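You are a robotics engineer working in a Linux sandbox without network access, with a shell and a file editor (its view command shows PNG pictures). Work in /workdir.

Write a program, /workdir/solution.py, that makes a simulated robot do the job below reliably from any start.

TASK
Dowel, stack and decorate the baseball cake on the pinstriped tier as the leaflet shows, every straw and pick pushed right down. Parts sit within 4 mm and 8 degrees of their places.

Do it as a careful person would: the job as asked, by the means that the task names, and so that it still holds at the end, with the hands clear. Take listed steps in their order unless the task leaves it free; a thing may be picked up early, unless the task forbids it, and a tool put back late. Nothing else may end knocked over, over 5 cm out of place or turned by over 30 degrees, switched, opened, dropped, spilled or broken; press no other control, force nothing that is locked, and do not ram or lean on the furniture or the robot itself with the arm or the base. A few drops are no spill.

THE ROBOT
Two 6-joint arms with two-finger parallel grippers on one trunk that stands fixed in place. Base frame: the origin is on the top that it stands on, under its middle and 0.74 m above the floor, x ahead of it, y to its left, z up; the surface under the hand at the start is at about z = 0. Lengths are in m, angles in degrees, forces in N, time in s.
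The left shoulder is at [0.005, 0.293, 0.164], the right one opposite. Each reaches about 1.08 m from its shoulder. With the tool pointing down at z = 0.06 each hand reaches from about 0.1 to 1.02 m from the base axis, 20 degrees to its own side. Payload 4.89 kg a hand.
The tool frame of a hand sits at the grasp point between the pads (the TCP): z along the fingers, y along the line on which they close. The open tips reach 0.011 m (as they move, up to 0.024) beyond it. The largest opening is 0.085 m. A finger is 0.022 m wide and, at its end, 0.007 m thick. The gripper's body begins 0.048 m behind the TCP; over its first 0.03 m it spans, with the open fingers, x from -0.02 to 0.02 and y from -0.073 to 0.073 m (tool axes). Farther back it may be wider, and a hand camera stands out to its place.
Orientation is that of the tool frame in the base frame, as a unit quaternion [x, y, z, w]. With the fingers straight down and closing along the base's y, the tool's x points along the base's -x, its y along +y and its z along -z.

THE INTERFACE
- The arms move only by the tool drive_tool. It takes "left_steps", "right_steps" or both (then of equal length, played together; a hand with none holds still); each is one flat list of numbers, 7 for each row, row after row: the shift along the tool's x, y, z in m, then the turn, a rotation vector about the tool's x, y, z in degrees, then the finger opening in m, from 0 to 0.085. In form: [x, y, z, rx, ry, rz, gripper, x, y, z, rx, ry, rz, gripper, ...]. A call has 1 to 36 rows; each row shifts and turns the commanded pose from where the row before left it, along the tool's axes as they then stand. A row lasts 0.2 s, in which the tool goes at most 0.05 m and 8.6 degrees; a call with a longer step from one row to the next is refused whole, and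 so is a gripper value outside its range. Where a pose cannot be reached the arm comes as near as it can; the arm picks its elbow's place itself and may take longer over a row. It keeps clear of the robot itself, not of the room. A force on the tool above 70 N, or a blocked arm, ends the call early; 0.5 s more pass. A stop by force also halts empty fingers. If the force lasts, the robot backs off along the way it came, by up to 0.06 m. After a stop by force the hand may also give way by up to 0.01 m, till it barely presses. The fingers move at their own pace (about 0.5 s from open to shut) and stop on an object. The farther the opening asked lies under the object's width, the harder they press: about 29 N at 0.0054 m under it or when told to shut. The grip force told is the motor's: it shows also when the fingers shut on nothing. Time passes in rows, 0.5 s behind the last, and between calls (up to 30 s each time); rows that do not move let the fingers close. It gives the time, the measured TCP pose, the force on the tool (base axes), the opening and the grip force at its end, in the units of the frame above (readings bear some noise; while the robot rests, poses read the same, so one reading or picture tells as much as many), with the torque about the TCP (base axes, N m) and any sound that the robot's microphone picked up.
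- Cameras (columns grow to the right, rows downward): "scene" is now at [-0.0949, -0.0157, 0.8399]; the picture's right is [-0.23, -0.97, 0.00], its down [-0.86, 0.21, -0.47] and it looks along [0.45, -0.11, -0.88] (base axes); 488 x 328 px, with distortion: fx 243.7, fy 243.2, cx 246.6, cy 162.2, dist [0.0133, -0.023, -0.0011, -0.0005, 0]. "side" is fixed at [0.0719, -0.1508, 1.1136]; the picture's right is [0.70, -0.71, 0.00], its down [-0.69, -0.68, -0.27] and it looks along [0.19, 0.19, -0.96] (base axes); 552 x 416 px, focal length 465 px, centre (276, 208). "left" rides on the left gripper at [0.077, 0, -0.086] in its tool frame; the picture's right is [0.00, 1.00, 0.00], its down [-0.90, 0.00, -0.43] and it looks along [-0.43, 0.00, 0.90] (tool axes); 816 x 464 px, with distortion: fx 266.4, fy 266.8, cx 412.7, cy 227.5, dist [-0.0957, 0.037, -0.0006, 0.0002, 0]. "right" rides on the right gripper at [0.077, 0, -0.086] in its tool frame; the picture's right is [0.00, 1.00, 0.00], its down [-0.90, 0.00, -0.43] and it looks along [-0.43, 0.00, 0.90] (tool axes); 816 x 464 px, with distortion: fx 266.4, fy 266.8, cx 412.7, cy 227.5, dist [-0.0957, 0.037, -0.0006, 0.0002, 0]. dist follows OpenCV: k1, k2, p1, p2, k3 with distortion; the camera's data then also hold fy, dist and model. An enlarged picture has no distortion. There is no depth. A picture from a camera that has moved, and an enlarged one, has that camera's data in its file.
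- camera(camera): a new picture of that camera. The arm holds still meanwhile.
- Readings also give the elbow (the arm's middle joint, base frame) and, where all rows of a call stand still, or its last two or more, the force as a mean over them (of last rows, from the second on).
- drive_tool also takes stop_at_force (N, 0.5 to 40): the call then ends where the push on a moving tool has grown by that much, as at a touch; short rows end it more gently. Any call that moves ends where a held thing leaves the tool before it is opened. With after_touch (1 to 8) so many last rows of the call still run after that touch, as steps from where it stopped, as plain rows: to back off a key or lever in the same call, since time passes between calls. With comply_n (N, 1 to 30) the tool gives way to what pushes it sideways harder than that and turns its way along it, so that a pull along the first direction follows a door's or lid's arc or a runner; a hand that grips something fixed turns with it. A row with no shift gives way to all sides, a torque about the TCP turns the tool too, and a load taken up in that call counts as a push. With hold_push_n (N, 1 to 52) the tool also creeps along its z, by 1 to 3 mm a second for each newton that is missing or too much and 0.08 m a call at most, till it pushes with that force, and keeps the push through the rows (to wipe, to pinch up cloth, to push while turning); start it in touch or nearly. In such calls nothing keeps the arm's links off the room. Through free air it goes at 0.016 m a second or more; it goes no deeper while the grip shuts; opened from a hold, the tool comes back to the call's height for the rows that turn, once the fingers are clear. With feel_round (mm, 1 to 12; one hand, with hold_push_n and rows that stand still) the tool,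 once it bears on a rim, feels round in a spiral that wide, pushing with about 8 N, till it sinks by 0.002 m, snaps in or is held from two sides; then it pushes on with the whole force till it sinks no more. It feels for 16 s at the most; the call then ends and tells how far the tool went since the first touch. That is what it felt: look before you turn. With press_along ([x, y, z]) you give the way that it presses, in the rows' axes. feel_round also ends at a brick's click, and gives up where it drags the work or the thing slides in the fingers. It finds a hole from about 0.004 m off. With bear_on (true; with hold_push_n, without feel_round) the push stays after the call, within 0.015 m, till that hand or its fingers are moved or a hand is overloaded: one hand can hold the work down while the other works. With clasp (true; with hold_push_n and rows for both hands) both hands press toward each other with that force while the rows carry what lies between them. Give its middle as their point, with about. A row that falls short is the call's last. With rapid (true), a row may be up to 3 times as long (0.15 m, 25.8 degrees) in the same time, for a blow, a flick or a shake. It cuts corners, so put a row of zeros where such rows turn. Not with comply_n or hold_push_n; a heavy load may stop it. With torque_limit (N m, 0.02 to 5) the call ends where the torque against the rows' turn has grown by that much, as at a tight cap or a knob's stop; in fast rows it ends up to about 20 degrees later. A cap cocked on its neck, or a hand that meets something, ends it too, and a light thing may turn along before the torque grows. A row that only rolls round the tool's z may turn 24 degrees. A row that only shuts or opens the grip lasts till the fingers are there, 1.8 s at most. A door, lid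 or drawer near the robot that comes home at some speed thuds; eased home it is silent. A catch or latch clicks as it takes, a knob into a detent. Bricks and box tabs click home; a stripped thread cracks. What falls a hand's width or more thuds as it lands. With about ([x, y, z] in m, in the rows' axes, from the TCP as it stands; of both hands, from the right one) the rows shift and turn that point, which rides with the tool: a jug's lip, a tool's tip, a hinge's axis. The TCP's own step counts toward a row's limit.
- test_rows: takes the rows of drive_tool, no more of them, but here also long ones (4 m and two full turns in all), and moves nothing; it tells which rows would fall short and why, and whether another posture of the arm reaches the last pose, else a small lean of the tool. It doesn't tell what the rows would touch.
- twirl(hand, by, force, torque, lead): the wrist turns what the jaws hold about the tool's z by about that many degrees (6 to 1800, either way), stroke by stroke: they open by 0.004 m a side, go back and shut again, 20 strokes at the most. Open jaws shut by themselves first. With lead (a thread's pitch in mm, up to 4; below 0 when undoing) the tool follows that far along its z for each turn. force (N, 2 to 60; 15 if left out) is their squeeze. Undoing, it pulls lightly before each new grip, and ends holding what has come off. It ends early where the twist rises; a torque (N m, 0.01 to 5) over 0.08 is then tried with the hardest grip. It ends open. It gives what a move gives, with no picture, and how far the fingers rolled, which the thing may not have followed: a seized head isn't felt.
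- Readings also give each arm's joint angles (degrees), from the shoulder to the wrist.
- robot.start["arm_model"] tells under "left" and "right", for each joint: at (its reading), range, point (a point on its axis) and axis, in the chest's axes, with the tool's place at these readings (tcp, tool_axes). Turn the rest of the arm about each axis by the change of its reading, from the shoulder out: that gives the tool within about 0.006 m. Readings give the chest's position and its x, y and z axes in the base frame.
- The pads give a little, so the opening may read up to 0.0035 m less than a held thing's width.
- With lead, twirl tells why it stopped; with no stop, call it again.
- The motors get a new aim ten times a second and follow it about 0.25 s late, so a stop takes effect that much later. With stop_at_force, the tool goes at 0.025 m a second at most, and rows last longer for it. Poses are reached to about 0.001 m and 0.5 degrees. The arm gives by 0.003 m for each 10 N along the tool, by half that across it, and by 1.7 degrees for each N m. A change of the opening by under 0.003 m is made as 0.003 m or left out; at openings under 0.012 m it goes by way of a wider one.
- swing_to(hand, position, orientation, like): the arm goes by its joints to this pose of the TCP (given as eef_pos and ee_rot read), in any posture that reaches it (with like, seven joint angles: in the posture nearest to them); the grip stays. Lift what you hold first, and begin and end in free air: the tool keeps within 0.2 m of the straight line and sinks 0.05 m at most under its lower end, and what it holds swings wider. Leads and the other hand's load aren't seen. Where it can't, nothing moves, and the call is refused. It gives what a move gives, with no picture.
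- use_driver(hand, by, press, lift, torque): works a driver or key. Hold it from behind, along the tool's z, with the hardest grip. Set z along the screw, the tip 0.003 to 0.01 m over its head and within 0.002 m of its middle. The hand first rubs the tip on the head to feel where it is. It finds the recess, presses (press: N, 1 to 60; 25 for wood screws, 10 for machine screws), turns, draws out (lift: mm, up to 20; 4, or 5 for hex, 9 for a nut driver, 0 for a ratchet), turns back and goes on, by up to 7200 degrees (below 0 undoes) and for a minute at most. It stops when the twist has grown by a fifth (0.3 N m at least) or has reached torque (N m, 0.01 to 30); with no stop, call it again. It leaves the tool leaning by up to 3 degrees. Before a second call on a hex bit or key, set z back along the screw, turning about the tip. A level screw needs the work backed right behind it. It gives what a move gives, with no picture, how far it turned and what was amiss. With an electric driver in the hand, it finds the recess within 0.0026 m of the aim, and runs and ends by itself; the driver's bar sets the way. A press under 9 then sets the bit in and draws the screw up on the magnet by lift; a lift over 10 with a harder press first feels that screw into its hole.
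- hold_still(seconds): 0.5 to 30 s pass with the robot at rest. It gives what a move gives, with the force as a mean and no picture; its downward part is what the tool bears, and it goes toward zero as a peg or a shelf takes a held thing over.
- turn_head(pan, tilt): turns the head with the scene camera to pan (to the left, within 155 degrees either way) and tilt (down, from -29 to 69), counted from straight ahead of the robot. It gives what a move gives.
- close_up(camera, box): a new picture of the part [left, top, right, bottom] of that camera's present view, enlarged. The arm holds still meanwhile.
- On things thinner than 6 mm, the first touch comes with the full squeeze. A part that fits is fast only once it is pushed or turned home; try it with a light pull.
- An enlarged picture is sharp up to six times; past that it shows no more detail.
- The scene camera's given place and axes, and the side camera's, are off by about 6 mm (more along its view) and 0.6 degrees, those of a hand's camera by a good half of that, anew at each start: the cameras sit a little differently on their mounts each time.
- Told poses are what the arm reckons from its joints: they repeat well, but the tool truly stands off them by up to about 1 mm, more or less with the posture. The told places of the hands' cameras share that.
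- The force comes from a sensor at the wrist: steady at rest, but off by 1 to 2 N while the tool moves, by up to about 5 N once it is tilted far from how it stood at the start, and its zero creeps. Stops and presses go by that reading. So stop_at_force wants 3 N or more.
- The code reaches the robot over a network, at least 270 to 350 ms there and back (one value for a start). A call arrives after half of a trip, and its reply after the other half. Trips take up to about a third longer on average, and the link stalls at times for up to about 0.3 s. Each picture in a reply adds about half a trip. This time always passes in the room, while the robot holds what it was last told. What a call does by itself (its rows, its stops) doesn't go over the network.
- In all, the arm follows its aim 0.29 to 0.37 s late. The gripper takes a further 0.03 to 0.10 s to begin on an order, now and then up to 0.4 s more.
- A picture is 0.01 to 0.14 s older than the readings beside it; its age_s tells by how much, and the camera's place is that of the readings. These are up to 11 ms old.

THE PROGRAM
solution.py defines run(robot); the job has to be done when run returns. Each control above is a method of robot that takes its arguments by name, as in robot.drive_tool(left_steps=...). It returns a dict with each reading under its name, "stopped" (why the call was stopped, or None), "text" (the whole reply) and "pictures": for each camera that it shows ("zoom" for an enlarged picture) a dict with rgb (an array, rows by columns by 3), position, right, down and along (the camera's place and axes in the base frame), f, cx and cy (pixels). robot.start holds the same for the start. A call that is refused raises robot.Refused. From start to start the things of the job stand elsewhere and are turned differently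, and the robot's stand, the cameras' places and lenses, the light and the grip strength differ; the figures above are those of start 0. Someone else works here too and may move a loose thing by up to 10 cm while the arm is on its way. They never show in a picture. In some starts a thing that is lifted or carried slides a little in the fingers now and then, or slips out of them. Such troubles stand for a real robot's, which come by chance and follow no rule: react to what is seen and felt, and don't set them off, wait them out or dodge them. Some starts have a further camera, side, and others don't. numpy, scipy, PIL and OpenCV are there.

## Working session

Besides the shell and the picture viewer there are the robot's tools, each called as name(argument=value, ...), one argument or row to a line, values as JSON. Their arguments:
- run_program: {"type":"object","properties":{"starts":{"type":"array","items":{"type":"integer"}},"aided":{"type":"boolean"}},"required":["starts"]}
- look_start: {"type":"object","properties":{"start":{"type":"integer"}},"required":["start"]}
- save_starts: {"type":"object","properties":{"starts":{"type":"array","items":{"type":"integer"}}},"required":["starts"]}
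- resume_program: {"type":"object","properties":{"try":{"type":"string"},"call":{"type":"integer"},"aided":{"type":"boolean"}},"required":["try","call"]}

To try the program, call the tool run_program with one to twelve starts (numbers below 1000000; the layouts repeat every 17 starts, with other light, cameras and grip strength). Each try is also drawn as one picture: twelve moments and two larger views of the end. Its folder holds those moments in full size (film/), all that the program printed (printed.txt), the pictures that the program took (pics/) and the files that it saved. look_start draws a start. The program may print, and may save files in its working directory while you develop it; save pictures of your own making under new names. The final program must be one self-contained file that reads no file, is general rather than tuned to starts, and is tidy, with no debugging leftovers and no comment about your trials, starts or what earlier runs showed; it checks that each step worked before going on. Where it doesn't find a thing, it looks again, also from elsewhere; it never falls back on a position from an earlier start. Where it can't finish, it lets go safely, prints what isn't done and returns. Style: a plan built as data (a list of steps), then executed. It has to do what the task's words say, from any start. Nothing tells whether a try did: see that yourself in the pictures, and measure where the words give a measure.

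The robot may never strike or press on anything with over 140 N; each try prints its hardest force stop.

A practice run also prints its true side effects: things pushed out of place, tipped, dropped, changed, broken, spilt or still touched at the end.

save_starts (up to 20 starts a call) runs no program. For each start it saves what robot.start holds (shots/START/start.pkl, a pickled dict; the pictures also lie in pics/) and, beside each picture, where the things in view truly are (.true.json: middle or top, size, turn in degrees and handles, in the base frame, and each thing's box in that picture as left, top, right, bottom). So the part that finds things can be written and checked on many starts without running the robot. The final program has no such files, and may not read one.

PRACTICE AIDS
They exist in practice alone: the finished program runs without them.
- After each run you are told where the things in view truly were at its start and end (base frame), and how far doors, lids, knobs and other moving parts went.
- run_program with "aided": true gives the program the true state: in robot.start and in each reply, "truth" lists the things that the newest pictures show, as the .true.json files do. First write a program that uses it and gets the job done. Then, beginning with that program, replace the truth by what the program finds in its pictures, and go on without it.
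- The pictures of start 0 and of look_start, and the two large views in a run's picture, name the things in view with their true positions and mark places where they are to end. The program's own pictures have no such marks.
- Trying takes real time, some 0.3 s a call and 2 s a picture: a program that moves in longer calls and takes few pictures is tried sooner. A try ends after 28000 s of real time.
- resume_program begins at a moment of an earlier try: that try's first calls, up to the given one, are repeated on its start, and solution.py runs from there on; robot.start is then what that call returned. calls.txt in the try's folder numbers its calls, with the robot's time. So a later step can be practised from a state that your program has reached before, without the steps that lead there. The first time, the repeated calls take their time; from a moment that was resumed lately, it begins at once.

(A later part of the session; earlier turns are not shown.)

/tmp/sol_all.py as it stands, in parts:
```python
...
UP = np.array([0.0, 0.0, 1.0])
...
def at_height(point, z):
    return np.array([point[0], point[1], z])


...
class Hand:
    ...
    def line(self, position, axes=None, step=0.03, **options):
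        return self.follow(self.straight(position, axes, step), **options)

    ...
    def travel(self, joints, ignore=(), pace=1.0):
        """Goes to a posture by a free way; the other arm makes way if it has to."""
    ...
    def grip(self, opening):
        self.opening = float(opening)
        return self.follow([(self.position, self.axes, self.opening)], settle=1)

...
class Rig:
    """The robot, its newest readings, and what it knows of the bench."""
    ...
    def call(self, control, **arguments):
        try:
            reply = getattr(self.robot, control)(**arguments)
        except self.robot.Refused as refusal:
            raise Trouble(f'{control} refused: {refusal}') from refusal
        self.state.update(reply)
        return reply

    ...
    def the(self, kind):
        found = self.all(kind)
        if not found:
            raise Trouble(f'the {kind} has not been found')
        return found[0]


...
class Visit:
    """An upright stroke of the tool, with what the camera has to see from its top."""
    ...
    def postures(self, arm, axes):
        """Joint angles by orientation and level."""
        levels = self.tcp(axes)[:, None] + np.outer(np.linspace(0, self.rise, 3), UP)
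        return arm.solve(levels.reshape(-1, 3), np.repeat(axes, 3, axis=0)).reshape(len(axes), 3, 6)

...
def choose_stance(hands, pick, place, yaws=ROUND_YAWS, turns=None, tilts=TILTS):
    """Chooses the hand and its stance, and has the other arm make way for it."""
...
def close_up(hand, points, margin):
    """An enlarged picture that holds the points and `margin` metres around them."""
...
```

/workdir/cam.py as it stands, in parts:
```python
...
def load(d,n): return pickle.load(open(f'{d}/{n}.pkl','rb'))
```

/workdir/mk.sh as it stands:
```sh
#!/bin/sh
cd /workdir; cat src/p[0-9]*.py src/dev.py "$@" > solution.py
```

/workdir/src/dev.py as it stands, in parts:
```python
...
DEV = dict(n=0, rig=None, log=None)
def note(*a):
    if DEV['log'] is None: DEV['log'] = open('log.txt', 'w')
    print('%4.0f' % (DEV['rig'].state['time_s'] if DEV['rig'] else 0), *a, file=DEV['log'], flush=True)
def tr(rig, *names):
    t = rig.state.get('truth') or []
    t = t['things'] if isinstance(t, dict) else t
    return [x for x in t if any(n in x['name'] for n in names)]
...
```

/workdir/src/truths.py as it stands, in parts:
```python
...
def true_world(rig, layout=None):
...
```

run_program(
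  starts=[0,1,19,20,22,23,24,26,27,28],
  aided=true,
)

```text
start 0: the program crashed; ended at 0 s after 0 calls; force stops 0; side effects: none; picture: runs/022_start0/film.png
truly, at the start (base frame, m): pinstriped tier middle [0.359, -0.081, 0.054], turned -88.0 degrees; grass tier middle [0.398, 0.171, 0.031], turned -90.0 degrees; baseball tier middle [0.427, -0.385, 0.039], turned -58.0 degrees; long dowel straw middle [0.157, 0.104, 0.067], turned 93.0 degrees; long dowel straw middle [0.197, 0.199, 0.067], turned 93.0 degrees; long dowel straw middle [0.2, 0.153, 0.067], turned 93.0 degrees; long dowel straw middle [0.203, 0.107, 0.067], turned 93.0 degrees; short dowel straw middle [0.148, 0.242, 0.049], turned 93.0 degrees; short dowel straw middle [0.151, 0.196, 0.049], turned 93.0 degrees; short dowel straw middle [0.154, 0.15, 0.049], turned 93.0 degrees; centre rod middle [0.194, 0.245, 0.099], turned 93.0 degrees; bat candle middle [0.159, -0.284, 0.063], turned 118.0 degrees; bat candle middle [0.181, -0.325, 0.063], turned 118.0 degrees; bat candle middle [0.202, -0.365, 0.063], turned 118.0 degrees; bat candle middle [0.224, -0.406, 0.063], turned 118.0 degrees; bat candle middle [0.221, -0.303, 0.063], turned 118.0 degrees
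truly, at the end (base frame, m): pinstriped tier middle [0.359, -0.081, 0.054], turned -88.0 degrees; grass tier middle [0.398, 0.171, 0.031], turned -90.0 degrees; baseball tier middle [0.427, -0.385, 0.039], turned -58.0 degrees; long dowel straw middle [0.157, 0.104, 0.067], turned 93.0 degrees; long dowel straw middle [0.197, 0.199, 0.067], turned 93.0 degrees; long dowel straw middle [0.2, 0.153, 0.067], turned 93.0 degrees; long dowel straw middle [0.203, 0.107, 0.067], turned 93.0 degrees; short dowel straw middle [0.148, 0.242, 0.049], turned 93.0 degrees; short dowel straw middle [0.151, 0.196, 0.049], turned 93.0 degrees; short dowel straw middle [0.154, 0.15, 0.049], turned 93.0 degrees; centre rod middle [0.194, 0.245, 0.099], turned 93.0 degrees; bat candle middle [0.159, -0.284, 0.063], turned 118.0 degrees; bat candle middle [0.181, -0.325, 0.063], turned 118.0 degrees; bat candle middle [0.202, -0.365, 0.063], turned 118.0 degrees; bat candle middle [0.224, -0.406, 0.063], turned 118.0 degrees; bat candle middle [0.221, -0.303, 0.063], turned 118.0 degrees
Traceback (most recent call last):
  File "solution.py", line 1570, in run
    st = choose_stance([h], v, v, tilts=(0,))
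  File "solution.py", line 719, in choose_stance
    raise Trouble('no arm can get there')
<run_path>.Trouble: no arm can get there

start 1: the program ran to its end; ended at 42 s after 21 calls; force stops 0; side effects: none; picture: runs/022_start1/film.png
truly, at the start (base frame, m): pinstriped tier middle [0.329, -0.012, 0.054], turned -91.0 degrees; grass tier middle [0.416, 0.222, 0.031], turned -84.0 degrees; baseball tier middle [0.577, -0.231, 0.039], turned -160.0 degrees; long dowel straw middle [0.234, 0.173, 0.067], turned 93.0 degrees; long dowel straw middle [0.276, 0.267, 0.067], turned 93.0 degrees; long dowel straw middle [0.278, 0.221, 0.067], turned 93.0 degrees; long dowel straw middle [0.28, 0.175, 0.067], turned 93.0 degrees; short dowel straw middle [0.228, 0.311, 0.049], turned 93.0 degrees; short dowel straw middle [0.23, 0.265, 0.049], turned 93.0 degrees; short dowel straw middle [0.232, 0.219, 0.049], turned 93.0 degrees; centre rod middle [0.274, 0.313, 0.099], turned 93.0 degrees; bat candle middle [0.266, -0.213, 0.063], turned 61.0 degrees; bat candle middle [0.244, -0.253, 0.063], turned 61.0 degrees; bat candle middle [0.221, -0.294, 0.063], turned 61.0 degrees; bat candle middle [0.199, -0.334, 0.063], turned 61.0 degrees; bat candle middle [0.284, -0.275, 0.063], turned 61.0 degrees
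truly, at the end (base frame, m): pinstriped tier middle [0.329, -0.012, 0.054], turned -91.0 degrees; grass tier middle [0.416, 0.222, 0.031], turned -84.0 degrees; baseball tier middle [0.576, -0.231, 0.039], turned -158.0 degrees; long dowel straw middle [0.234, 0.173, 0.067], turned 93.0 degrees; long dowel straw middle [0.276, 0.267, 0.067], turned 93.0 degrees; long dowel straw middle [0.278, 0.221, 0.067], turned 93.0 degrees; long dowel straw middle [0.28, 0.175, 0.067], turned 93.0 degrees; short dowel straw middle [0.228, 0.311, 0.049], turned 93.0 degrees; short dowel straw middle [0.23, 0.265, 0.049], turned 93.0 degrees; short dowel straw middle [0.232, 0.219, 0.049], turned 93.0 degrees; centre rod middle [0.274, 0.313, 0.099], turned 93.0 degrees; bat candle middle [0.266, -0.213, 0.063], turned 61.0 degrees; bat candle middle [0.244, -0.253, 0.063], turned 61.0 degrees; bat candle middle [0.221, -0.294, 0.063], turned 61.0 degrees; bat candle middle [0.199, -0.334, 0.063], turned 61.0 degrees; bat candle middle [0.284, -0.275, 0.063], turned 61.0 degrees
1 touch z 0.0584 F -0.1 | 81.0>82.3 5.2N | 81.0>82.9 4.7N | 80.0>82.0 6.4N | 80.0>82.0 6.2N | 80.0>82.0 6.0N | 78.0>80.9 9.6N | lift None 80.4 9.1N F-3.9 [0.019, 0.097]

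start 19: the program ran to its end; ended at 41 s after 21 calls; force stops 0; side effects: none; picture: runs/022_start19/film.png
truly, at the start (base frame, m): pinstriped tier middle [0.353, -0.121, 0.054], turned -93.0 degrees; grass tier middle [0.44, 0.161, 0.031], turned -83.0 degrees; baseball tier middle [0.45, -0.379, 0.039], turned 57.0 degrees; long dowel straw middle [0.27, 0.053, 0.067], turned 94.0 degrees; long dowel straw middle [0.309, 0.148, 0.067], turned 94.0 degrees; long dowel straw middle [0.312, 0.102, 0.067], turned 94.0 degrees; long dowel straw middle [0.316, 0.056, 0.067], turned 94.0 degrees; short dowel straw middle [0.261, 0.191, 0.049], turned 94.0 degrees; short dowel straw middle [0.264, 0.145, 0.049], turned 94.0 degrees; short dowel straw middle [0.267, 0.099, 0.049], turned 94.0 degrees; centre rod middle [0.306, 0.194, 0.099], turned 94.0 degrees; bat candle middle [0.209, -0.34, 0.063], turned 106.0 degrees; bat candle middle [0.222, -0.384, 0.063], turned 106.0 degrees; bat candle middle [0.235, -0.428, 0.063], turned 106.0 degrees; bat candle middle [0.247, -0.473, 0.063], turned 106.0 degrees; bat candle middle [0.266, -0.371, 0.063], turned 106.0 degrees
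truly, at the end (base frame, m): pinstriped tier middle [0.353, -0.121, 0.054], turned -93.0 degrees; grass tier middle [0.44, 0.161, 0.031], turned -83.0 degrees; baseball tier middle [0.449, -0.38, 0.039], turned 56.0 degrees; long dowel straw middle [0.27, 0.053, 0.067], turned 94.0 degrees; long dowel straw middle [0.309, 0.148, 0.067], turned 94.0 degrees; long dowel straw middle [0.312, 0.102, 0.067], turned 94.0 degrees; long dowel straw middle [0.316, 0.056, 0.067], turned 94.0 degrees; short dowel straw middle [0.261, 0.191, 0.049], turned 94.0 degrees; short dowel straw middle [0.264, 0.145, 0.049], turned 94.0 degrees; short dowel straw middle [0.267, 0.099, 0.049], turned 94.0 degrees; centre rod middle [0.306, 0.194, 0.099], turned 94.0 degrees; bat candle middle [0.209, -0.34, 0.063], turned 106.0 degrees; bat candle middle [0.222, -0.384, 0.063], turned 106.0 degrees; bat candle middle [0.235, -0.428, 0.063], turned 106.0 degrees; bat candle middle [0.247, -0.473, 0.063], turned 106.0 degrees; bat candle middle [0.266, -0.371, 0.063], turned 106.0 degrees
2 touch z 0.0586 F -0.7 | 81.0>82.3 4.3N | 81.0>82.3 3.0N | 80.0>81.5 5.3N | 80.0>82.0 4.6N | 80.0>82.0 5.3N | 77.5>80.4 9.2N | lift None 80.4 8.6N F-3.9 [0.019, 0.097]

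start 20: the program ran to its end; ended at 43 s after 21 calls; force stops 0; side effects: none; picture: runs/022_start20/film.png
truly, at the start (base frame, m): pinstriped tier middle [0.362, -0.035, 0.054], turned -91.0 degrees; grass tier middle [0.345, 0.266, 0.031], turned -91.0 degrees; baseball tier middle [0.373, -0.254, 0.039], turned 93.0 degrees; long dowel straw middle [0.151, 0.171, 0.067], turned 80.0 degrees; long dowel straw middle [0.212, 0.254, 0.067], turned 80.0 degrees; long dowel straw middle [0.204, 0.208, 0.067], turned 80.0 degrees; long dowel straw middle [0.196, 0.163, 0.067], turned 80.0 degrees; short dowel straw middle [0.175, 0.307, 0.049], turned 80.0 degrees; short dowel straw middle [0.167, 0.262, 0.049], turned 80.0 degrees; short dowel straw middle [0.159, 0.216, 0.049], turned 80.0 degrees; centre rod middle [0.22, 0.299, 0.099], turned 80.0 degrees; bat candle middle [0.177, -0.244, 0.063], turned 102.0 degrees; bat candle middle [0.186, -0.289, 0.063], turned 102.0 degrees; bat candle middle [0.196, -0.334, 0.063], turned 102.0 degrees; bat candle middle [0.205, -0.379, 0.063], turned 102.0 degrees; bat candle middle [0.231, -0.28, 0.063], turned 102.0 degrees
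truly, at the end (base frame, m): pinstriped tier middle [0.362, -0.035, 0.054], turned -91.0 degrees; grass tier middle [0.345, 0.266, 0.031], turned -91.0 degrees; baseball tier middle [0.373, -0.253, 0.039], turned 94.0 degrees; long dowel straw middle [0.151, 0.171, 0.067], turned 80.0 degrees; long dowel straw middle [0.212, 0.254, 0.067], turned 80.0 degrees; long dowel straw middle [0.204, 0.208, 0.067], turned 80.0 degrees; long dowel straw middle [0.196, 0.163, 0.067], turned 80.0 degrees; short dowel straw middle [0.175, 0.307, 0.049], turned 80.0 degrees; short dowel straw middle [0.167, 0.262, 0.049], turned 80.0 degrees; short dowel straw middle [0.159, 0.216, 0.049], turned 80.0 degrees; centre rod middle [0.22, 0.299, 0.099], turned 80.0 degrees; bat candle middle [0.177, -0.244, 0.063], turned 102.0 degrees; bat candle middle [0.186, -0.289, 0.063], turned 102.0 degrees; bat candle middle [0.196, -0.334, 0.063], turned 102.0 degrees; bat candle middle [0.205, -0.379, 0.063], turned 102.0 degrees; bat candle middle [0.231, -0.28, 0.063], turned 102.0 degrees
3 touch z 0.0591 F -0.3 | 81.0>82.1 6.4N | 81.0>82.1 1.8N | 80.0>81.0 3.1N | 80.0>80.7 3.1N | 80.0>80.7 3.6N | 77.0>79.2 7.7N | lift None 79.2 6.3N F-2.6 [0.019, 0.097]

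start 22: the program ran to its end; ended at 42 s after 21 calls; force stops 0; side effects: none; picture: runs/022_start22/film.png
truly, at the start (base frame, m): pinstriped tier middle [0.298, -0.067, 0.054], turned -92.0 degrees; grass tier middle [0.399, 0.203, 0.031], turned -90.0 degrees; baseball tier middle [0.404, -0.3, 0.039], turned -174.0 degrees; long dowel straw middle [0.218, 0.12, 0.067], turned 97.0 degrees; long dowel straw middle [0.254, 0.217, 0.067], turned 97.0 degrees; long dowel straw middle [0.259, 0.171, 0.067], turned 97.0 degrees; long dowel straw middle [0.264, 0.125, 0.067], turned 97.0 degrees; short dowel straw middle [0.203, 0.257, 0.049], turned 97.0 degrees; short dowel straw middle [0.208, 0.211, 0.049], turned 97.0 degrees; short dowel straw middle [0.213, 0.166, 0.049], turned 97.0 degrees; centre rod middle [0.248, 0.262, 0.099], turned 97.0 degrees; bat candle middle [0.153, -0.308, 0.063], turned 115.0 degrees; bat candle middle [0.173, -0.349, 0.063], turned 115.0 degrees; bat candle middle [0.193, -0.391, 0.063], turned 115.0 degrees; bat candle middle [0.212, -0.433, 0.063], turned 115.0 degrees; bat candle middle [0.214, -0.33, 0.063], turned 115.0 degrees
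truly, at the end (base frame, m): pinstriped tier middle [0.298, -0.067, 0.054], turned -92.0 degrees; grass tier middle [0.399, 0.203, 0.031], turned -90.0 degrees; baseball tier middle [0.403, -0.301, 0.039], turned -169.0 degrees; long dowel straw middle [0.218, 0.12, 0.067], turned 97.0 degrees; long dowel straw middle [0.254, 0.217, 0.067], turned 97.0 degrees; long dowel straw middle [0.259, 0.171, 0.067], turned 97.0 degrees; long dowel straw middle [0.264, 0.125, 0.067], turned 97.0 degrees; short dowel straw middle [0.203, 0.257, 0.049], turned 97.0 degrees; short dowel straw middle [0.208, 0.211, 0.049], turned 97.0 degrees; short dowel straw middle [0.213, 0.166, 0.049], turned 97.0 degrees; centre rod middle [0.248, 0.262, 0.099], turned 97.0 degrees; bat candle middle [0.153, -0.308, 0.063], turned 115.0 degrees; bat candle middle [0.173, -0.349, 0.063], turned 115.0 degrees; bat candle middle [0.193, -0.391, 0.063], turned 115.0 degrees; bat candle middle [0.212, -0.433, 0.063], turned 115.0 degrees; bat candle middle [0.214, -0.33, 0.063], turned 115.0 degrees
5 touch z 0.0587 F 0.7 | 81.0>82.7 3.4N | 81.0>79.7 17.2N | 80.0>81.6 5.2N | 80.0>81.6 4.7N | 80.0>81.6 4.6N | 76.5>79.2 10.1N | lift stopped in row 5 (right hand): the held thing left the tool; the commanded pose is now the measured one 75.2 0.4N F0.9 [0.0, 0.078]

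start 23: the program ran to its end; ended at 43 s after 21 calls; force stops 0; side effects: none; picture: runs/022_start23/film.png
truly, at the start (base frame, m): pinstriped tier middle [0.354, -0.025, 0.054], turned 89.0 degrees; grass tier middle [0.418, 0.243, 0.031], turned -73.0 degrees; baseball tier middle [0.49, -0.252, 0.039], turned 164.0 degrees; long dowel straw middle [0.207, 0.169, 0.067], turned 78.0 degrees; long dowel straw middle [0.271, 0.249, 0.067], turned 78.0 degrees; long dowel straw middle [0.261, 0.204, 0.067], turned 78.0 degrees; long dowel straw middle [0.251, 0.159, 0.067], turned 78.0 degrees; short dowel straw middle [0.236, 0.304, 0.049], turned 78.0 degrees; short dowel straw middle [0.226, 0.259, 0.049], turned 78.0 degrees; short dowel straw middle [0.216, 0.214, 0.049], turned 78.0 degrees; centre rod middle [0.281, 0.294, 0.099], turned 78.0 degrees; bat candle middle [0.161, -0.271, 0.063], turned 113.0 degrees; bat candle middle [0.179, -0.313, 0.063], turned 113.0 degrees; bat candle middle [0.197, -0.355, 0.063], turned 113.0 degrees; bat candle middle [0.215, -0.398, 0.063], turned 113.0 degrees; bat candle middle [0.221, -0.295, 0.063], turned 113.0 degrees
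truly, at the end (base frame, m): pinstriped tier middle [0.354, -0.025, 0.054], turned 89.0 degrees; grass tier middle [0.418, 0.243, 0.031], turned -73.0 degrees; baseball tier middle [0.489, -0.251, 0.039], turned 160.0 degrees; long dowel straw middle [0.207, 0.169, 0.067], turned 78.0 degrees; long dowel straw middle [0.271, 0.249, 0.067], turned 78.0 degrees; long dowel straw middle [0.261, 0.204, 0.067], turned 78.0 degrees; long dowel straw middle [0.251, 0.159, 0.067], turned 78.0 degrees; short dowel straw middle [0.236, 0.304, 0.049], turned 78.0 degrees; short dowel straw middle [0.226, 0.259, 0.049], turned 78.0 degrees; short dowel straw middle [0.216, 0.214, 0.049], turned 78.0 degrees; centre rod middle [0.281, 0.294, 0.099], turned 78.0 degrees; bat candle middle [0.161, -0.271, 0.063], turned 113.0 degrees; bat candle middle [0.179, -0.313, 0.063], turned 113.0 degrees; bat candle middle [0.197, -0.355, 0.063], turned 113.0 degrees; bat candle middle [0.215, -0.398, 0.063], turned 113.0 degrees; bat candle middle [0.221, -0.295, 0.063], turned 113.0 degrees
6 touch z 0.0598 F -1.0 | 81.0>82.8 3.6N | 81.0>82.8 3.4N | 80.0>82.4 4.9N | 80.0>82.0 4.7N | 80.0>81.6 3.9N | 76.0>79.2 7.5N | lift stopped in row 6 (right hand): the held thing left the tool; the commanded pose is now the measured one 76.4 0.0N F-1.2 [0.0, 0.078]

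start 24: the program ran to its end; ended at 46 s after 21 calls; force stops 0; side effects: none; picture: runs/022_start24/film.png
truly, at the start (base frame, m): pinstriped tier middle [0.352, -0.223, 0.054], turned -90.0 degrees; grass tier middle [0.442, 0.009, 0.031], turned -87.0 degrees; baseball tier middle [0.517, -0.555, 0.039], turned -144.0 degrees; long dowel straw middle [0.238, -0.054, 0.067], turned 86.0 degrees; long dowel straw middle [0.291, 0.034, 0.067], turned 86.0 degrees; long dowel straw middle [0.288, -0.011, 0.067], turned 86.0 degrees; long dowel straw middle [0.284, -0.057, 0.067], turned 86.0 degrees; short dowel straw middle [0.249, 0.084, 0.049], turned 86.0 degrees; short dowel straw middle [0.245, 0.038, 0.049], turned 86.0 degrees; short dowel straw middle [0.242, -0.008, 0.049], turned 86.0 degrees; centre rod middle [0.295, 0.08, 0.099], turned 86.0 degrees; bat candle middle [0.331, -0.486, 0.063], turned 95.0 degrees; bat candle middle [0.335, -0.532, 0.063], turned 95.0 degrees; bat candle middle [0.339, -0.578, 0.063], turned 95.0 degrees; bat candle middle [0.343, -0.624, 0.063], turned 95.0 degrees; bat candle middle [0.381, -0.528, 0.063], turned 95.0 degrees
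truly, at the end (base frame, m): pinstriped tier middle [0.352, -0.223, 0.054], turned -90.0 degrees; grass tier middle [0.442, 0.009, 0.031], turned -87.0 degrees; baseball tier middle [0.517, -0.555, 0.039], turned -144.0 degrees; long dowel straw middle [0.238, -0.054, 0.067], turned 86.0 degrees; long dowel straw middle [0.291, 0.034, 0.067], turned 86.0 degrees; long dowel straw middle [0.288, -0.011, 0.067], turned 86.0 degrees; long dowel straw middle [0.284, -0.057, 0.067], turned 86.0 degrees; short dowel straw middle [0.249, 0.084, 0.049], turned 86.0 degrees; short dowel straw middle [0.245, 0.038, 0.049], turned 86.0 degrees; short dowel straw middle [0.242, -0.008, 0.049], turned 86.0 degrees; centre rod middle [0.295, 0.08, 0.099], turned 86.0 degrees; bat candle middle [0.331, -0.486, 0.063], turned 95.0 degrees; bat candle middle [0.335, -0.532, 0.063], turned 95.0 degrees; bat candle middle [0.339, -0.578, 0.063], turned 95.0 degrees; bat candle middle [0.343, -0.624, 0.063], turned 95.0 degrees; bat candle middle [0.381, -0.528, 0.063], turned 95.0 degrees
7 touch z 0.0575 F 0.9 | 81.0>82.4 4.8N | 81.0>82.4 5.7N | 80.0>81.1 6.1N | 80.0>81.1 5.5N | 80.0>81.6 5.9N | 75.5>79.3 14.6N | lift None 79.3 13.8N F-2.7 [0.017, 0.095]

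start 26: the program ran to its end; ended at 45 s after 21 calls; force stops 0; side effects: none; picture: runs/022_start26/film.png
truly, at the start (base frame, m): pinstriped tier middle [0.389, -0.124, 0.054], turned -90.0 degrees; grass tier middle [0.433, 0.146, 0.031], turned -93.0 degrees; baseball tier middle [0.566, -0.334, 0.039], turned -18.0 degrees; long dowel straw middle [0.197, 0.059, 0.067], turned 107.0 degrees; long dowel straw middle [0.214, 0.16, 0.067], turned 107.0 degrees; long dowel straw middle [0.227, 0.116, 0.067], turned 107.0 degrees; long dowel straw middle [0.241, 0.072, 0.067], turned 107.0 degrees; short dowel straw middle [0.157, 0.191, 0.049], turned 107.0 degrees; short dowel straw middle [0.17, 0.147, 0.049], turned 107.0 degrees; short dowel straw middle [0.183, 0.103, 0.049], turned 107.0 degrees; centre rod middle [0.201, 0.204, 0.099], turned 107.0 degrees; bat candle middle [0.289, -0.353, 0.063], turned 84.0 degrees; bat candle middle [0.33, -0.404, 0.063], turned 84.0 degrees; pennant middle [0.338, -0.33, 0.072], turned 84.0 degrees; pennant middle [0.317, -0.523, 0.072], turned -96.0 degrees; cake leaflet middle [0.628, 0.028, 0.133], turned -90.0 degrees
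truly, at the end (base frame, m): pinstriped tier middle [0.389, -0.124, 0.054], turned -90.0 degrees; grass tier middle [0.433, 0.146, 0.031], turned -93.0 degrees; baseball tier middle [0.564, -0.334, 0.039], turned -16.0 degrees; long dowel straw middle [0.197, 0.059, 0.067], turned 107.0 degrees; long dowel straw middle [0.214, 0.16, 0.067], turned 107.0 degrees; long dowel straw middle [0.227, 0.116, 0.067], turned 107.0 degrees; long dowel straw middle [0.241, 0.072, 0.067], turned 107.0 degrees; short dowel straw middle [0.157, 0.191, 0.049], turned 107.0 degrees; short dowel straw middle [0.17, 0.147, 0.049], turned 107.0 degrees; short dowel straw middle [0.183, 0.103, 0.049], turned 107.0 degrees; centre rod middle [0.201, 0.204, 0.099], turned 107.0 degrees; bat candle middle [0.289, -0.353, 0.063], turned 84.0 degrees; bat candle middle [0.33, -0.404, 0.063], turned 84.0 degrees; pennant middle [0.338, -0.33, 0.072], turned 84.0 degrees; pennant middle [0.317, -0.523, 0.072], turned -96.0 degrees; cake leaflet middle [0.628, 0.028, 0.133], turned -90.0 degrees
9 touch z 0.0590 F -0.1 | 81.0>82.0 3.6N | 81.0>81.6 2.3N | 80.0>80.8 4.1N | 80.0>80.0 4.0N | 80.0>80.8 2.2N | 75.0>77.5 11.3N | lift None 77.2 10.4N F-3.6 [0.018, 0.096]

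start 27: the program ran to its end; ended at 42 s after 21 calls; force stops 0; side effects: none; picture: runs/022_start27/film.png
truly, at the start (base frame, m): pinstriped tier middle [0.333, -0.119, 0.054], turned 95.0 degrees; grass tier middle [0.362, 0.116, 0.031], turned -82.0 degrees; baseball tier middle [0.465, -0.385, 0.039], turned -29.0 degrees; long dowel straw middle [0.175, 0.063, 0.067], turned 104.0 degrees; long dowel straw middle [0.198, 0.163, 0.067], turned 104.0 degrees; long dowel straw middle [0.209, 0.118, 0.067], turned 104.0 degrees; long dowel straw middle [0.22, 0.073, 0.067], turned 104.0 degrees; short dowel straw middle [0.142, 0.197, 0.049], turned 104.0 degrees; short dowel straw middle [0.153, 0.152, 0.049], turned 104.0 degrees; short dowel straw middle [0.164, 0.107, 0.049], turned 104.0 degrees; centre rod middle [0.187, 0.208, 0.099], turned 104.0 degrees; bat candle middle [0.261, -0.388, 0.063], turned 68.0 degrees; bat candle middle [0.244, -0.431, 0.063], turned 68.0 degrees; bat candle middle [0.226, -0.474, 0.063], turned 68.0 degrees; bat candle middle [0.209, -0.516, 0.063], turned 68.0 degrees; bat candle middle [0.286, -0.449, 0.063], turned 68.0 degrees
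truly, at the end (base frame, m): pinstriped tier middle [0.333, -0.119, 0.054], turned 95.0 degrees; grass tier middle [0.362, 0.116, 0.031], turned -82.0 degrees; baseball tier middle [0.464, -0.386, 0.039], turned -35.0 degrees; long dowel straw middle [0.175, 0.063, 0.067], turned 104.0 degrees; long dowel straw middle [0.198, 0.163, 0.067], turned 104.0 degrees; long dowel straw middle [0.209, 0.118, 0.067], turned 104.0 degrees; long dowel straw middle [0.22, 0.073, 0.067], turned 104.0 degrees; short dowel straw middle [0.142, 0.197, 0.049], turned 104.0 degrees; short dowel straw middle [0.153, 0.152, 0.049], turned 104.0 degrees; short dowel straw middle [0.164, 0.107, 0.049], turned 104.0 degrees; centre rod middle [0.187, 0.208, 0.099], turned 104.0 degrees; bat candle middle [0.261, -0.388, 0.063], turned 68.0 degrees; bat candle middle [0.244, -0.431, 0.063], turned 68.0 degrees; bat candle middle [0.226, -0.474, 0.063], turned 68.0 degrees; bat candle middle [0.209, -0.516, 0.063], turned 68.0 degrees; bat candle middle [0.286, -0.449, 0.063], turned 68.0 degrees
10 touch z 0.0594 F 0.7 | 81.0>82.8 4.1N | 81.0>82.8 4.1N | 80.0>82.1 5.5N | 80.0>81.6 6.1N | 80.0>81.6 3.8N | 74.0>78.0 10.3N | lift stopped in row 7 (right hand): the held thing left the tool; the commanded pose is now the measured one 74.4 0.1N F0.0 [0.0, 0.078]

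start 28: the program ran to its end; ended at 41 s after 21 calls; force stops 0; side effects: none; picture: runs/022_start28/film.png
truly, at the start (base frame, m): pinstriped tier middle [0.307, -0.08, 0.054], turned -93.0 degrees; grass tier middle [0.35, 0.181, 0.031], turned -108.0 degrees; baseball tier middle [0.47, -0.315, 0.039], turned 49.0 degrees; long dowel straw middle [0.142, 0.107, 0.067], turned 85.0 degrees; long dowel straw middle [0.197, 0.194, 0.067], turned 85.0 degrees; long dowel straw middle [0.192, 0.148, 0.067], turned 85.0 degrees; long dowel straw middle [0.188, 0.102, 0.067], turned 85.0 degrees; short dowel straw middle [0.155, 0.244, 0.049], turned 85.0 degrees; short dowel straw middle [0.151, 0.198, 0.049], turned 85.0 degrees; centre rod middle [0.201, 0.24, 0.099], turned 85.0 degrees; bat candle middle [0.228, -0.352, 0.063], turned 108.0 degrees; bat candle middle [0.243, -0.396, 0.063], turned 108.0 degrees; bat candle middle [0.257, -0.44, 0.063], turned 108.0 degrees; bat candle middle [0.272, -0.483, 0.063], turned 108.0 degrees; bat candle middle [0.286, -0.381, 0.063], turned 108.0 degrees; pennant middle [0.263, -0.311, 0.072], turned 108.0 degrees
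truly, at the end (base frame, m): pinstriped tier middle [0.307, -0.08, 0.054], turned -93.0 degrees; grass tier middle [0.35, 0.181, 0.031], turned -108.0 degrees; baseball tier middle [0.47, -0.315, 0.039], turned 47.0 degrees; long dowel straw middle [0.142, 0.107, 0.067], turned 85.0 degrees; long dowel straw middle [0.197, 0.194, 0.067], turned 85.0 degrees; long dowel straw middle [0.192, 0.148, 0.067], turned 85.0 degrees; long dowel straw middle [0.188, 0.102, 0.067], turned 85.0 degrees; short dowel straw middle [0.155, 0.244, 0.049], turned 85.0 degrees; centre rod middle [0.201, 0.24, 0.099], turned 85.0 degrees; bat candle middle [0.228, -0.352, 0.063], turned 108.0 degrees; bat candle middle [0.243, -0.396, 0.063], turned 108.0 degrees; bat candle middle [0.257, -0.44, 0.063], turned 108.0 degrees; bat candle middle [0.272, -0.483, 0.063], turned 108.0 degrees; bat candle middle [0.286, -0.381, 0.063], turned 108.0 degrees; pennant middle [0.263, -0.311, 0.072], turned 108.0 degrees; pennant middle [0.324, -0.495, 0.072], turned -72.0 degrees
11 touch z 0.0589 F 0.0 | 81.0>82.4 5.7N | 81.0>82.4 6.1N | 80.0>82.0 5.9N | 80.0>82.0 5.6N | 80.0>82.0 5.6N | 73.0>78.4 18.9N | lift stopped in row 7 (right hand): the held thing left the tool; the commanded pose is now the measured one 72.8 0.0N F-0.4 [0.0, 0.078]
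```

```bash
cd /workdir; cat > e15.py <<'E'
def run(robot):
    rig = DEV['rig'] = Rig(robot); n = true_world(rig); h = rig.right; ball = rig.the('ball')
    v = Visit(ball.foot + 0.06 * UP, 0.06, 0.085, [], [ball])
    st = choose_stance([h], v, v, tilts=(0,))
    h.opening = 0.085
    h.travel(v.postures(h.arm, st.pick_axes[None])[0, -1])
    for w in (0.076, 0.076, 0.076, 0.078, 0.078, 0.076, 0.076, 0.075, 0.075, 0.077):
        close_up(h, ball.top, 0.05); t = tr(rig, 'baseball')[0]; ball.foot = at_height(t['centre'], 0)
        if t['tilt'] > 5: print('tipped'); break
        h.line(ball.foot + 0.066 * UP, st.pick_axes)
        f = h.force
        s = h.line(ball.foot + 0.054 * UP, st.pick_axes, step=0.001, stop_at_force=3)
        out = ['z%.1f off%s' % (h.position[2] * 1000, (h.axes.T @ (ball.foot - h.position) * 1000)[:2].round(1))]
        h.grip(w)
        out.append('%.1f>%.1f %.1fN F%.1f' % (w * 1000, h.width * 1000, h.squeeze, (h.force - f)[2]))
        z = h.position[2]
        s = h.line(h.position + 0.03 * UP, step=0.004)
        if not s: s = rig.call('hold_still', seconds=2)['stopped']
        close_up(h, ball.top, 0.06); t = tr(rig, 'baseball')[0]
        out.append('lift %s %.0f %.1f %.1fN F%.1f %s t%s' % (s and s[11:17], (h.position[2] - z) * 1000, h.width * 1000, h.squeeze, (h.force - f)[2], t['foot_top_z'][0], t['tilt']))
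        if h.squeeze > 2: h.line(h.position - t['foot_top_z'][0] * UP, step=0.003)
        h.grip(0.085); h.line(at_height(h.position, 0.11))
        note(*out)
E
./mk.sh src/truths.py e15.py
```

```text
(no output)
```

run_program(
  starts=[22,23,27,28],
  aided=true,
)

```text
start 22: the program ran to its end; ended at 227 s after 101 calls; force stops 0; side effects: none; picture: runs/023_start22/film.png
truly, at the start (base frame, m): pinstriped tier middle [0.298, -0.067, 0.054], turned -92.0 degrees; grass tier middle [0.399, 0.203, 0.031], turned -90.0 degrees; baseball tier middle [0.404, -0.3, 0.039], turned -174.0 degrees; long dowel straw middle [0.218, 0.12, 0.067], turned 97.0 degrees; long dowel straw middle [0.254, 0.217, 0.067], turned 97.0 degrees; long dowel straw middle [0.259, 0.171, 0.067], turned 97.0 degrees; long dowel straw middle [0.264, 0.125, 0.067], turned 97.0 degrees; short dowel straw middle [0.203, 0.257, 0.049], turned 97.0 degrees; short dowel straw middle [0.208, 0.211, 0.049], turned 97.0 degrees; short dowel straw middle [0.213, 0.166, 0.049], turned 97.0 degrees; centre rod middle [0.248, 0.262, 0.099], turned 97.0 degrees; bat candle middle [0.153, -0.308, 0.063], turned 115.0 degrees; bat candle middle [0.173, -0.349, 0.063], turned 115.0 degrees; bat candle middle [0.193, -0.391, 0.063], turned 115.0 degrees; bat candle middle [0.212, -0.433, 0.063], turned 115.0 degrees; bat candle middle [0.214, -0.33, 0.063], turned 115.0 degrees
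truly, at the end (base frame, m): pinstriped tier middle [0.298, -0.067, 0.054], turned -92.0 degrees; grass tier middle [0.399, 0.203, 0.031], turned -90.0 degrees; baseball tier middle [0.402, -0.302, 0.039], turned -170.0 degrees; long dowel straw middle [0.218, 0.12, 0.067], turned 97.0 degrees; long dowel straw middle [0.254, 0.217, 0.067], turned 97.0 degrees; long dowel straw middle [0.259, 0.171, 0.067], turned 97.0 degrees; long dowel straw middle [0.264, 0.125, 0.067], turned 97.0 degrees; short dowel straw middle [0.203, 0.257, 0.049], turned 97.0 degrees; short dowel straw middle [0.208, 0.211, 0.049], turned 97.0 degrees; short dowel straw middle [0.213, 0.166, 0.049], turned 97.0 degrees; centre rod middle [0.248, 0.262, 0.099], turned 97.0 degrees; bat candle middle [0.153, -0.308, 0.063], turned 115.0 degrees; bat candle middle [0.173, -0.349, 0.063], turned 115.0 degrees; bat candle middle [0.193, -0.391, 0.063], turned 115.0 degrees; bat candle middle [0.212, -0.433, 0.063], turned 115.0 degrees; bat candle middle [0.214, -0.33, 0.063], turned 115.0 degrees

start 23: the program ran to its end; ended at 223 s after 99 calls; force stops 0; side effects: none; picture: runs/023_start23/film.png
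truly, at the start (base frame, m): pinstriped tier middle [0.354, -0.025, 0.054], turned 89.0 degrees; grass tier middle [0.418, 0.243, 0.031], turned -73.0 degrees; baseball tier middle [0.49, -0.252, 0.039], turned 164.0 degrees; long dowel straw middle [0.207, 0.169, 0.067], turned 78.0 degrees; long dowel straw middle [0.271, 0.249, 0.067], turned 78.0 degrees; long dowel straw middle [0.261, 0.204, 0.067], turned 78.0 degrees; long dowel straw middle [0.251, 0.159, 0.067], turned 78.0 degrees; short dowel straw middle [0.236, 0.304, 0.049], turned 78.0 degrees; short dowel straw middle [0.226, 0.259, 0.049], turned 78.0 degrees; short dowel straw middle [0.216, 0.214, 0.049], turned 78.0 degrees; centre rod middle [0.281, 0.294, 0.099], turned 78.0 degrees; bat candle middle [0.161, -0.271, 0.063], turned 113.0 degrees; bat candle middle [0.179, -0.313, 0.063], turned 113.0 degrees; bat candle middle [0.197, -0.355, 0.063], turned 113.0 degrees; bat candle middle [0.215, -0.398, 0.063], turned 113.0 degrees; bat candle middle [0.221, -0.295, 0.063], turned 113.0 degrees
truly, at the end (base frame, m): pinstriped tier middle [0.354, -0.025, 0.054], turned 89.0 degrees; grass tier middle [0.418, 0.243, 0.031], turned -73.0 degrees; baseball tier middle [0.486, -0.255, 0.039], turned 161.0 degrees; long dowel straw middle [0.207, 0.169, 0.067], turned 78.0 degrees; long dowel straw middle [0.271, 0.249, 0.067], turned 78.0 degrees; long dowel straw middle [0.261, 0.204, 0.067], turned 78.0 degrees; long dowel straw middle [0.251, 0.159, 0.067], turned 78.0 degrees; short dowel straw middle [0.236, 0.304, 0.049], turned 78.0 degrees; short dowel straw middle [0.226, 0.259, 0.049], turned 78.0 degrees; short dowel straw middle [0.216, 0.214, 0.049], turned 78.0 degrees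; centre rod middle [0.281, 0.294, 0.099], turned 78.0 degrees; bat candle middle [0.161, -0.271, 0.063], turned 113.0 degrees; bat candle middle [0.179, -0.313, 0.063], turned 113.0 degrees; bat candle middle [0.197, -0.355, 0.063], turned 113.0 degrees; bat candle middle [0.215, -0.398, 0.063], turned 113.0 degrees; bat candle middle [0.221, -0.295, 0.063], turned 113.0 degrees

start 27: the program ran to its end; ended at 210 s after 97 calls; force stops 0; side effects: none; picture: runs/023_start27/film.png
truly, at the start (base frame, m): pinstriped tier middle [0.333, -0.119, 0.054], turned 95.0 degrees; grass tier middle [0.362, 0.116, 0.031], turned -82.0 degrees; baseball tier middle [0.465, -0.385, 0.039], turned -29.0 degrees; long dowel straw middle [0.175, 0.063, 0.067], turned 104.0 degrees; long dowel straw middle [0.198, 0.163, 0.067], turned 104.0 degrees; long dowel straw middle [0.209, 0.118, 0.067], turned 104.0 degrees; long dowel straw middle [0.22, 0.073, 0.067], turned 104.0 degrees; short dowel straw middle [0.142, 0.197, 0.049], turned 104.0 degrees; short dowel straw middle [0.153, 0.152, 0.049], turned 104.0 degrees; short dowel straw middle [0.164, 0.107, 0.049], turned 104.0 degrees; centre rod middle [0.187, 0.208, 0.099], turned 104.0 degrees; bat candle middle [0.261, -0.388, 0.063], turned 68.0 degrees; bat candle middle [0.244, -0.431, 0.063], turned 68.0 degrees; bat candle middle [0.226, -0.474, 0.063], turned 68.0 degrees; bat candle middle [0.209, -0.516, 0.063], turned 68.0 degrees; bat candle middle [0.286, -0.449, 0.063], turned 68.0 degrees
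truly, at the end (base frame, m): pinstriped tier middle [0.333, -0.119, 0.054], turned 95.0 degrees; grass tier middle [0.362, 0.116, 0.031], turned -82.0 degrees; baseball tier middle [0.486, -0.318, 0.039], turned -36.0 degrees; long dowel straw middle [0.175, 0.063, 0.067], turned 104.0 degrees; long dowel straw middle [0.198, 0.163, 0.067], turned 104.0 degrees; long dowel straw middle [0.209, 0.118, 0.067], turned 104.0 degrees; long dowel straw middle [0.22, 0.073, 0.067], turned 104.0 degrees; short dowel straw middle [0.142, 0.197, 0.049], turned 104.0 degrees; short dowel straw middle [0.153, 0.152, 0.049], turned 104.0 degrees; short dowel straw middle [0.164, 0.107, 0.049], turned 104.0 degrees; centre rod middle [0.187, 0.208, 0.099], turned 104.0 degrees; bat candle middle [0.261, -0.388, 0.063], turned 68.0 degrees; bat candle middle [0.244, -0.431, 0.063], turned 68.0 degrees; bat candle middle [0.226, -0.474, 0.063], turned 68.0 degrees; bat candle middle [0.209, -0.516, 0.063], turned 68.0 degrees; bat candle middle [0.286, -0.449, 0.063], turned 68.0 degrees

start 28: the program ran to its end; ended at 207 s after 97 calls; force stops 0; side effects: none; picture: runs/023_start28/film.png
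truly, at the start (base frame, m): pinstriped tier middle [0.307, -0.08, 0.054], turned -93.0 degrees; grass tier middle [0.35, 0.181, 0.031], turned -108.0 degrees; baseball tier middle [0.47, -0.315, 0.039], turned 49.0 degrees; long dowel straw middle [0.142, 0.107, 0.067], turned 85.0 degrees; long dowel straw middle [0.197, 0.194, 0.067], turned 85.0 degrees; long dowel straw middle [0.192, 0.148, 0.067], turned 85.0 degrees; long dowel straw middle [0.188, 0.102, 0.067], turned 85.0 degrees; short dowel straw middle [0.155, 0.244, 0.049], turned 85.0 degrees; short dowel straw middle [0.151, 0.198, 0.049], turned 85.0 degrees; centre rod middle [0.201, 0.24, 0.099], turned 85.0 degrees; bat candle middle [0.228, -0.352, 0.063], turned 108.0 degrees; bat candle middle [0.243, -0.396, 0.063], turned 108.0 degrees; bat candle middle [0.257, -0.44, 0.063], turned 108.0 degrees; bat candle middle [0.272, -0.483, 0.063], turned 108.0 degrees; bat candle middle [0.286, -0.381, 0.063], turned 108.0 degrees; pennant middle [0.263, -0.311, 0.072], turned 108.0 degrees
truly, at the end (base frame, m): pinstriped tier middle [0.307, -0.08, 0.054], turned -93.0 degrees; grass tier middle [0.35, 0.181, 0.031], turned -108.0 degrees; baseball tier middle [0.471, -0.316, 0.039], turned 44.0 degrees; long dowel straw middle [0.142, 0.107, 0.067], turned 85.0 degrees; long dowel straw middle [0.197, 0.194, 0.067], turned 85.0 degrees; long dowel straw middle [0.192, 0.148, 0.067], turned 85.0 degrees; long dowel straw middle [0.188, 0.102, 0.067], turned 85.0 degrees; short dowel straw middle [0.155, 0.244, 0.049], turned 85.0 degrees; centre rod middle [0.201, 0.24, 0.099], turned 85.0 degrees; bat candle middle [0.228, -0.352, 0.063], turned 108.0 degrees; bat candle middle [0.243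, -0.396, 0.063], turned 108.0 degrees; bat candle middle [0.257, -0.44, 0.063], turned 108.0 degrees; bat candle middle [0.272, -0.483, 0.063], turned 108.0 degrees; bat candle middle [0.286, -0.381, 0.063], turned 108.0 degrees; pennant middle [0.263, -0.311, 0.072], turned 108.0 degrees; pennant middle [0.324, -0.495, 0.072], turned -72.0 degrees
```

```bash
cd /workdir; for d in runs/023*; do echo $d; cat $d/log.txt; done
```

```text
runs/023_start22
  25 z58.8 off[ 0.2 -0.4] 76.0>80.4 12.6N F3.1 lift None 29 79.9 11.6N F-3.2 0.029 t0
  48 z59.0 off[0.7 0.3] 76.0>79.7 12.0N F6.0 lift None 28 79.7 11.5N F-3.0 0.028 t0
  69 z58.5 off[0.4 0.2] 76.0>79.9 12.8N F1.5 lift None 29 79.7 12.1N F-4.2 0.029 t0
  91 z58.8 off[-0.3 -0.2] 78.0>80.4 8.9N F4.8 lift None 30 80.4 7.6N F-3.6 0.03 t0
 114 z57.7 off[ 0.3 -0.1] 78.0>81.2 9.4N F1.6 lift None 29 80.8 8.8N F-3.3 0.029 t0
 136 z57.9 off[ 0.5 -0.3] 76.0>79.9 12.5N F2.6 lift None 29 79.7 12.3N F-3.6 0.029 t0
 159 z56.8 off[0.4 0.4] 76.0>80.4 12.9N F2.9 lift None 29 79.9 12.5N F-2.9 0.029 t0
 182 z56.5 off[-0.7  0.4] 75.0>79.2 13.3N F2.4 lift None 29 79.2 12.4N F-2.6 0.029 t0
 205 z58.4 off[-0.2 -0.7] 75.0>78.8 11.8N F1.4 lift None 29 78.4 11.0N F-3.6 0.029 t0
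 227 z57.7 off[-0.1  0.4] 77.0>79.7 9.7N F2.4 lift None 29 79.7 7.5N F-3.4 0.029 t0
runs/023_start23
  25 z58.9 off[0.5 0.7] 76.0>80.8 10.8N F2.7 lift None 29 80.4 10.8N F-2.9 0.029 t0
  47 z59.2 off[-0.  -0.3] 76.0>80.4 12.3N F3.4 lift None 29 80.4 12.4N F-2.9 0.029 t0
  70 z59.0 off[ 0.2 -0.2] 76.0>80.4 11.6N F4.0 lift None 30 80.0 11.2N F-1.9 0.029 t0
  84 z58.9 off[ 0.9 -0.3] 78.0>81.2 7.8N F3.5 lift row 6  14 77.6 0.1N F-0.3 0.0 t0
 107 z58.1 off[ 0.4 -0.3] 78.0>81.2 8.8N F2.8 lift None 29 80.8 8.2N F-2.1 0.029 t0
 130 z58.4 off[0.5 0.3] 76.0>80.4 11.5N F4.3 lift None 29 80.0 11.1N F-2.6 0.029 t0
 153 z59.0 off[ 0.4 -0.3] 76.0>80.4 9.3N F4.3 lift None 29 80.0 8.4N F-2.0 0.029 t0
 176 z58.4 off[-0.2 -0.5] 75.0>80.4 11.8N F2.1 lift None 29 80.0 11.5N F-3.5 0.029 t0
 199 z58.0 off[-0.1 -0.2] 75.0>80.0 13.7N F3.9 lift None 29 80.0 13.2N F-2.6 0.029 t0
 223 z58.0 off[-0.2 -0.4] 77.0>80.8 9.1N F1.6 lift None 29 80.8 8.6N F-3.1 0.029 t0
runs/023_start27
  26 z58.8 off[0.1 0.4] 76.0>79.9 13.7N F4.2 lift None 29 79.7 13.3N F-3.5 0.028 t0
  48 z58.9 off[ 0.4 -0. ] 76.0>79.9 13.0N F4.6 lift None 28 79.7 12.4N F-3.2 0.028 t0
  61 z59.6 off[-0.2 -0. ] 76.0>79.2 8.6N F8.1 lift row 6  12 76.3 0.0N F-1.2 0.0 t0
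  75 z58.8 off[-0.1  0.2] 78.0>80.9 7.2N F2.5 lift row 5  13 78.5 0.0N F-0.4 0.0 t0
  96 z57.3 off[0.  0.5] 78.0>80.9 10.2N F2.6 lift None 30 80.9 9.3N F-3.0 0.029 t0
 119 z57.7 off[0.6 0.7] 76.0>79.9 11.9N F2.4 lift None 29 79.9 11.9N F-3.4 0.029 t0
 142 z57.7 off[-0.1 -0. ] 76.0>79.9 13.7N F3.4 lift None 29 79.7 13.1N F-3.5 0.029 t0
 164 z57.5 off[0.1 0.2] 75.0>79.7 14.8N F1.4 lift None 28 79.7 14.2N F-3.5 0.028 t0
 187 z58.2 off[-0.5  0.3] 75.0>79.7 14.2N F4.6 lift None 29 79.2 13.6N F-3.2 0.029 t0
 210 z57.8 off[0.2 0.5] 77.0>80.4 11.1N F2.5 lift None 29 79.9 10.2N F-3.2 0.029 t0
runs/023_start28
  24 z58.7 off[-0.2  0. ] 76.0>79.6 14.5N F2.8 lift None 28 79.6 14.1N F-3.6 0.028 t0
  45 z58.7 off[-0.  -0.6] 76.0>79.6 14.2N F3.4 lift None 28 79.6 13.9N F-2.7 0.029 t0
  67 z58.8 off[-0.4 -0.2] 76.0>80.0 13.4N F4.4 lift None 28 80.0 12.3N F-2.2 0.028 t0
  89 z58.9 off[-0.1 -0.2] 78.0>80.8 9.2N F3.0 lift None 28 80.8 8.6N F-2.9 0.029 t0
 111 z58.8 off[0. 0.] 78.0>80.8 9.4N F2.3 lift None 29 80.8 7.7N F-3.0 0.029 t0
 126 z58.5 off[-0.1  0.3] 76.0>79.6 14.2N F3.9 lift row 12 29 76.8 0.2N F0.0 0.0 t0
 140 z58.7 off[-0.7  0.4] 76.0>79.6 12.7N F3.0 lift row 10 28 76.4 0.0N F-0.6 0.0 t0
 162 z57.2 off[0.3 0.5] 75.0>79.2 15.5N F5.5 lift None 28 78.8 14.7N F-2.9 0.028 t0
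 185 z56.8 off[ 0.  -0.7] 75.0>79.6 15.6N F3.2 lift None 28 79.2 15.0N F-2.6 0.028 t0
 207 z56.4 off[-0.5  0.4] 77.0>80.0 12.1N F1.6 lift None 29 80.0 11.1N F-3.2 0.029 t0
```

```bash
cd /workdir; ls runs/023_start27/pics | head -8; python - <<'E'
import glob,json
for f in sorted(glob.glob('runs/023_start27/pics/*.true.json')):
    t=[t for t in json.load(open(f))['things'] if 'baseball' in t['name']]
    if t: print(f[-18:-10],t[0]['centre'],t[0]['yaw'],end=' | ')
E
head -30 runs/023_start27/calls.txt | tr '\n' ';'
```

```text
000_left.json
000_left.png
000_right.json
000_right.png
000_scene.json
000_scene.png
000_side.json
000_side.png
1 3.8 s drive_tool;2 4.1 s close_up;3 6.7 s drive_tool;4 9.8 s drive_tool;5 11.4 s drive_tool;6 14.8 s drive_tool;7 17.6 s hold_still;8 18.2 s close_up;9 22.2 s drive_tool;10 23.6 s drive_tool;11 25.8 s drive_tool;12 26.1 s close_up;13 28.5 s drive_tool;14 31.6 s drive_tool;15 33.1 s drive_tool;16 36.6 s drive_tool;17 39.5 s hold_still;18 39.8 s close_up;19 43.8 s drive_tool;20 45.5 s drive_tool;21 47.7 s drive_tool;22 48.1 s close_up;23 50.5 s drive_tool;24 53.5 s drive_tool;25 55.1 s drive_tool;26 56.9 s drive_tool;27 57.2 s close_up;28 59.1 s drive_tool;29 61.3 s drive_tool;30 61.7 s close_up;
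```

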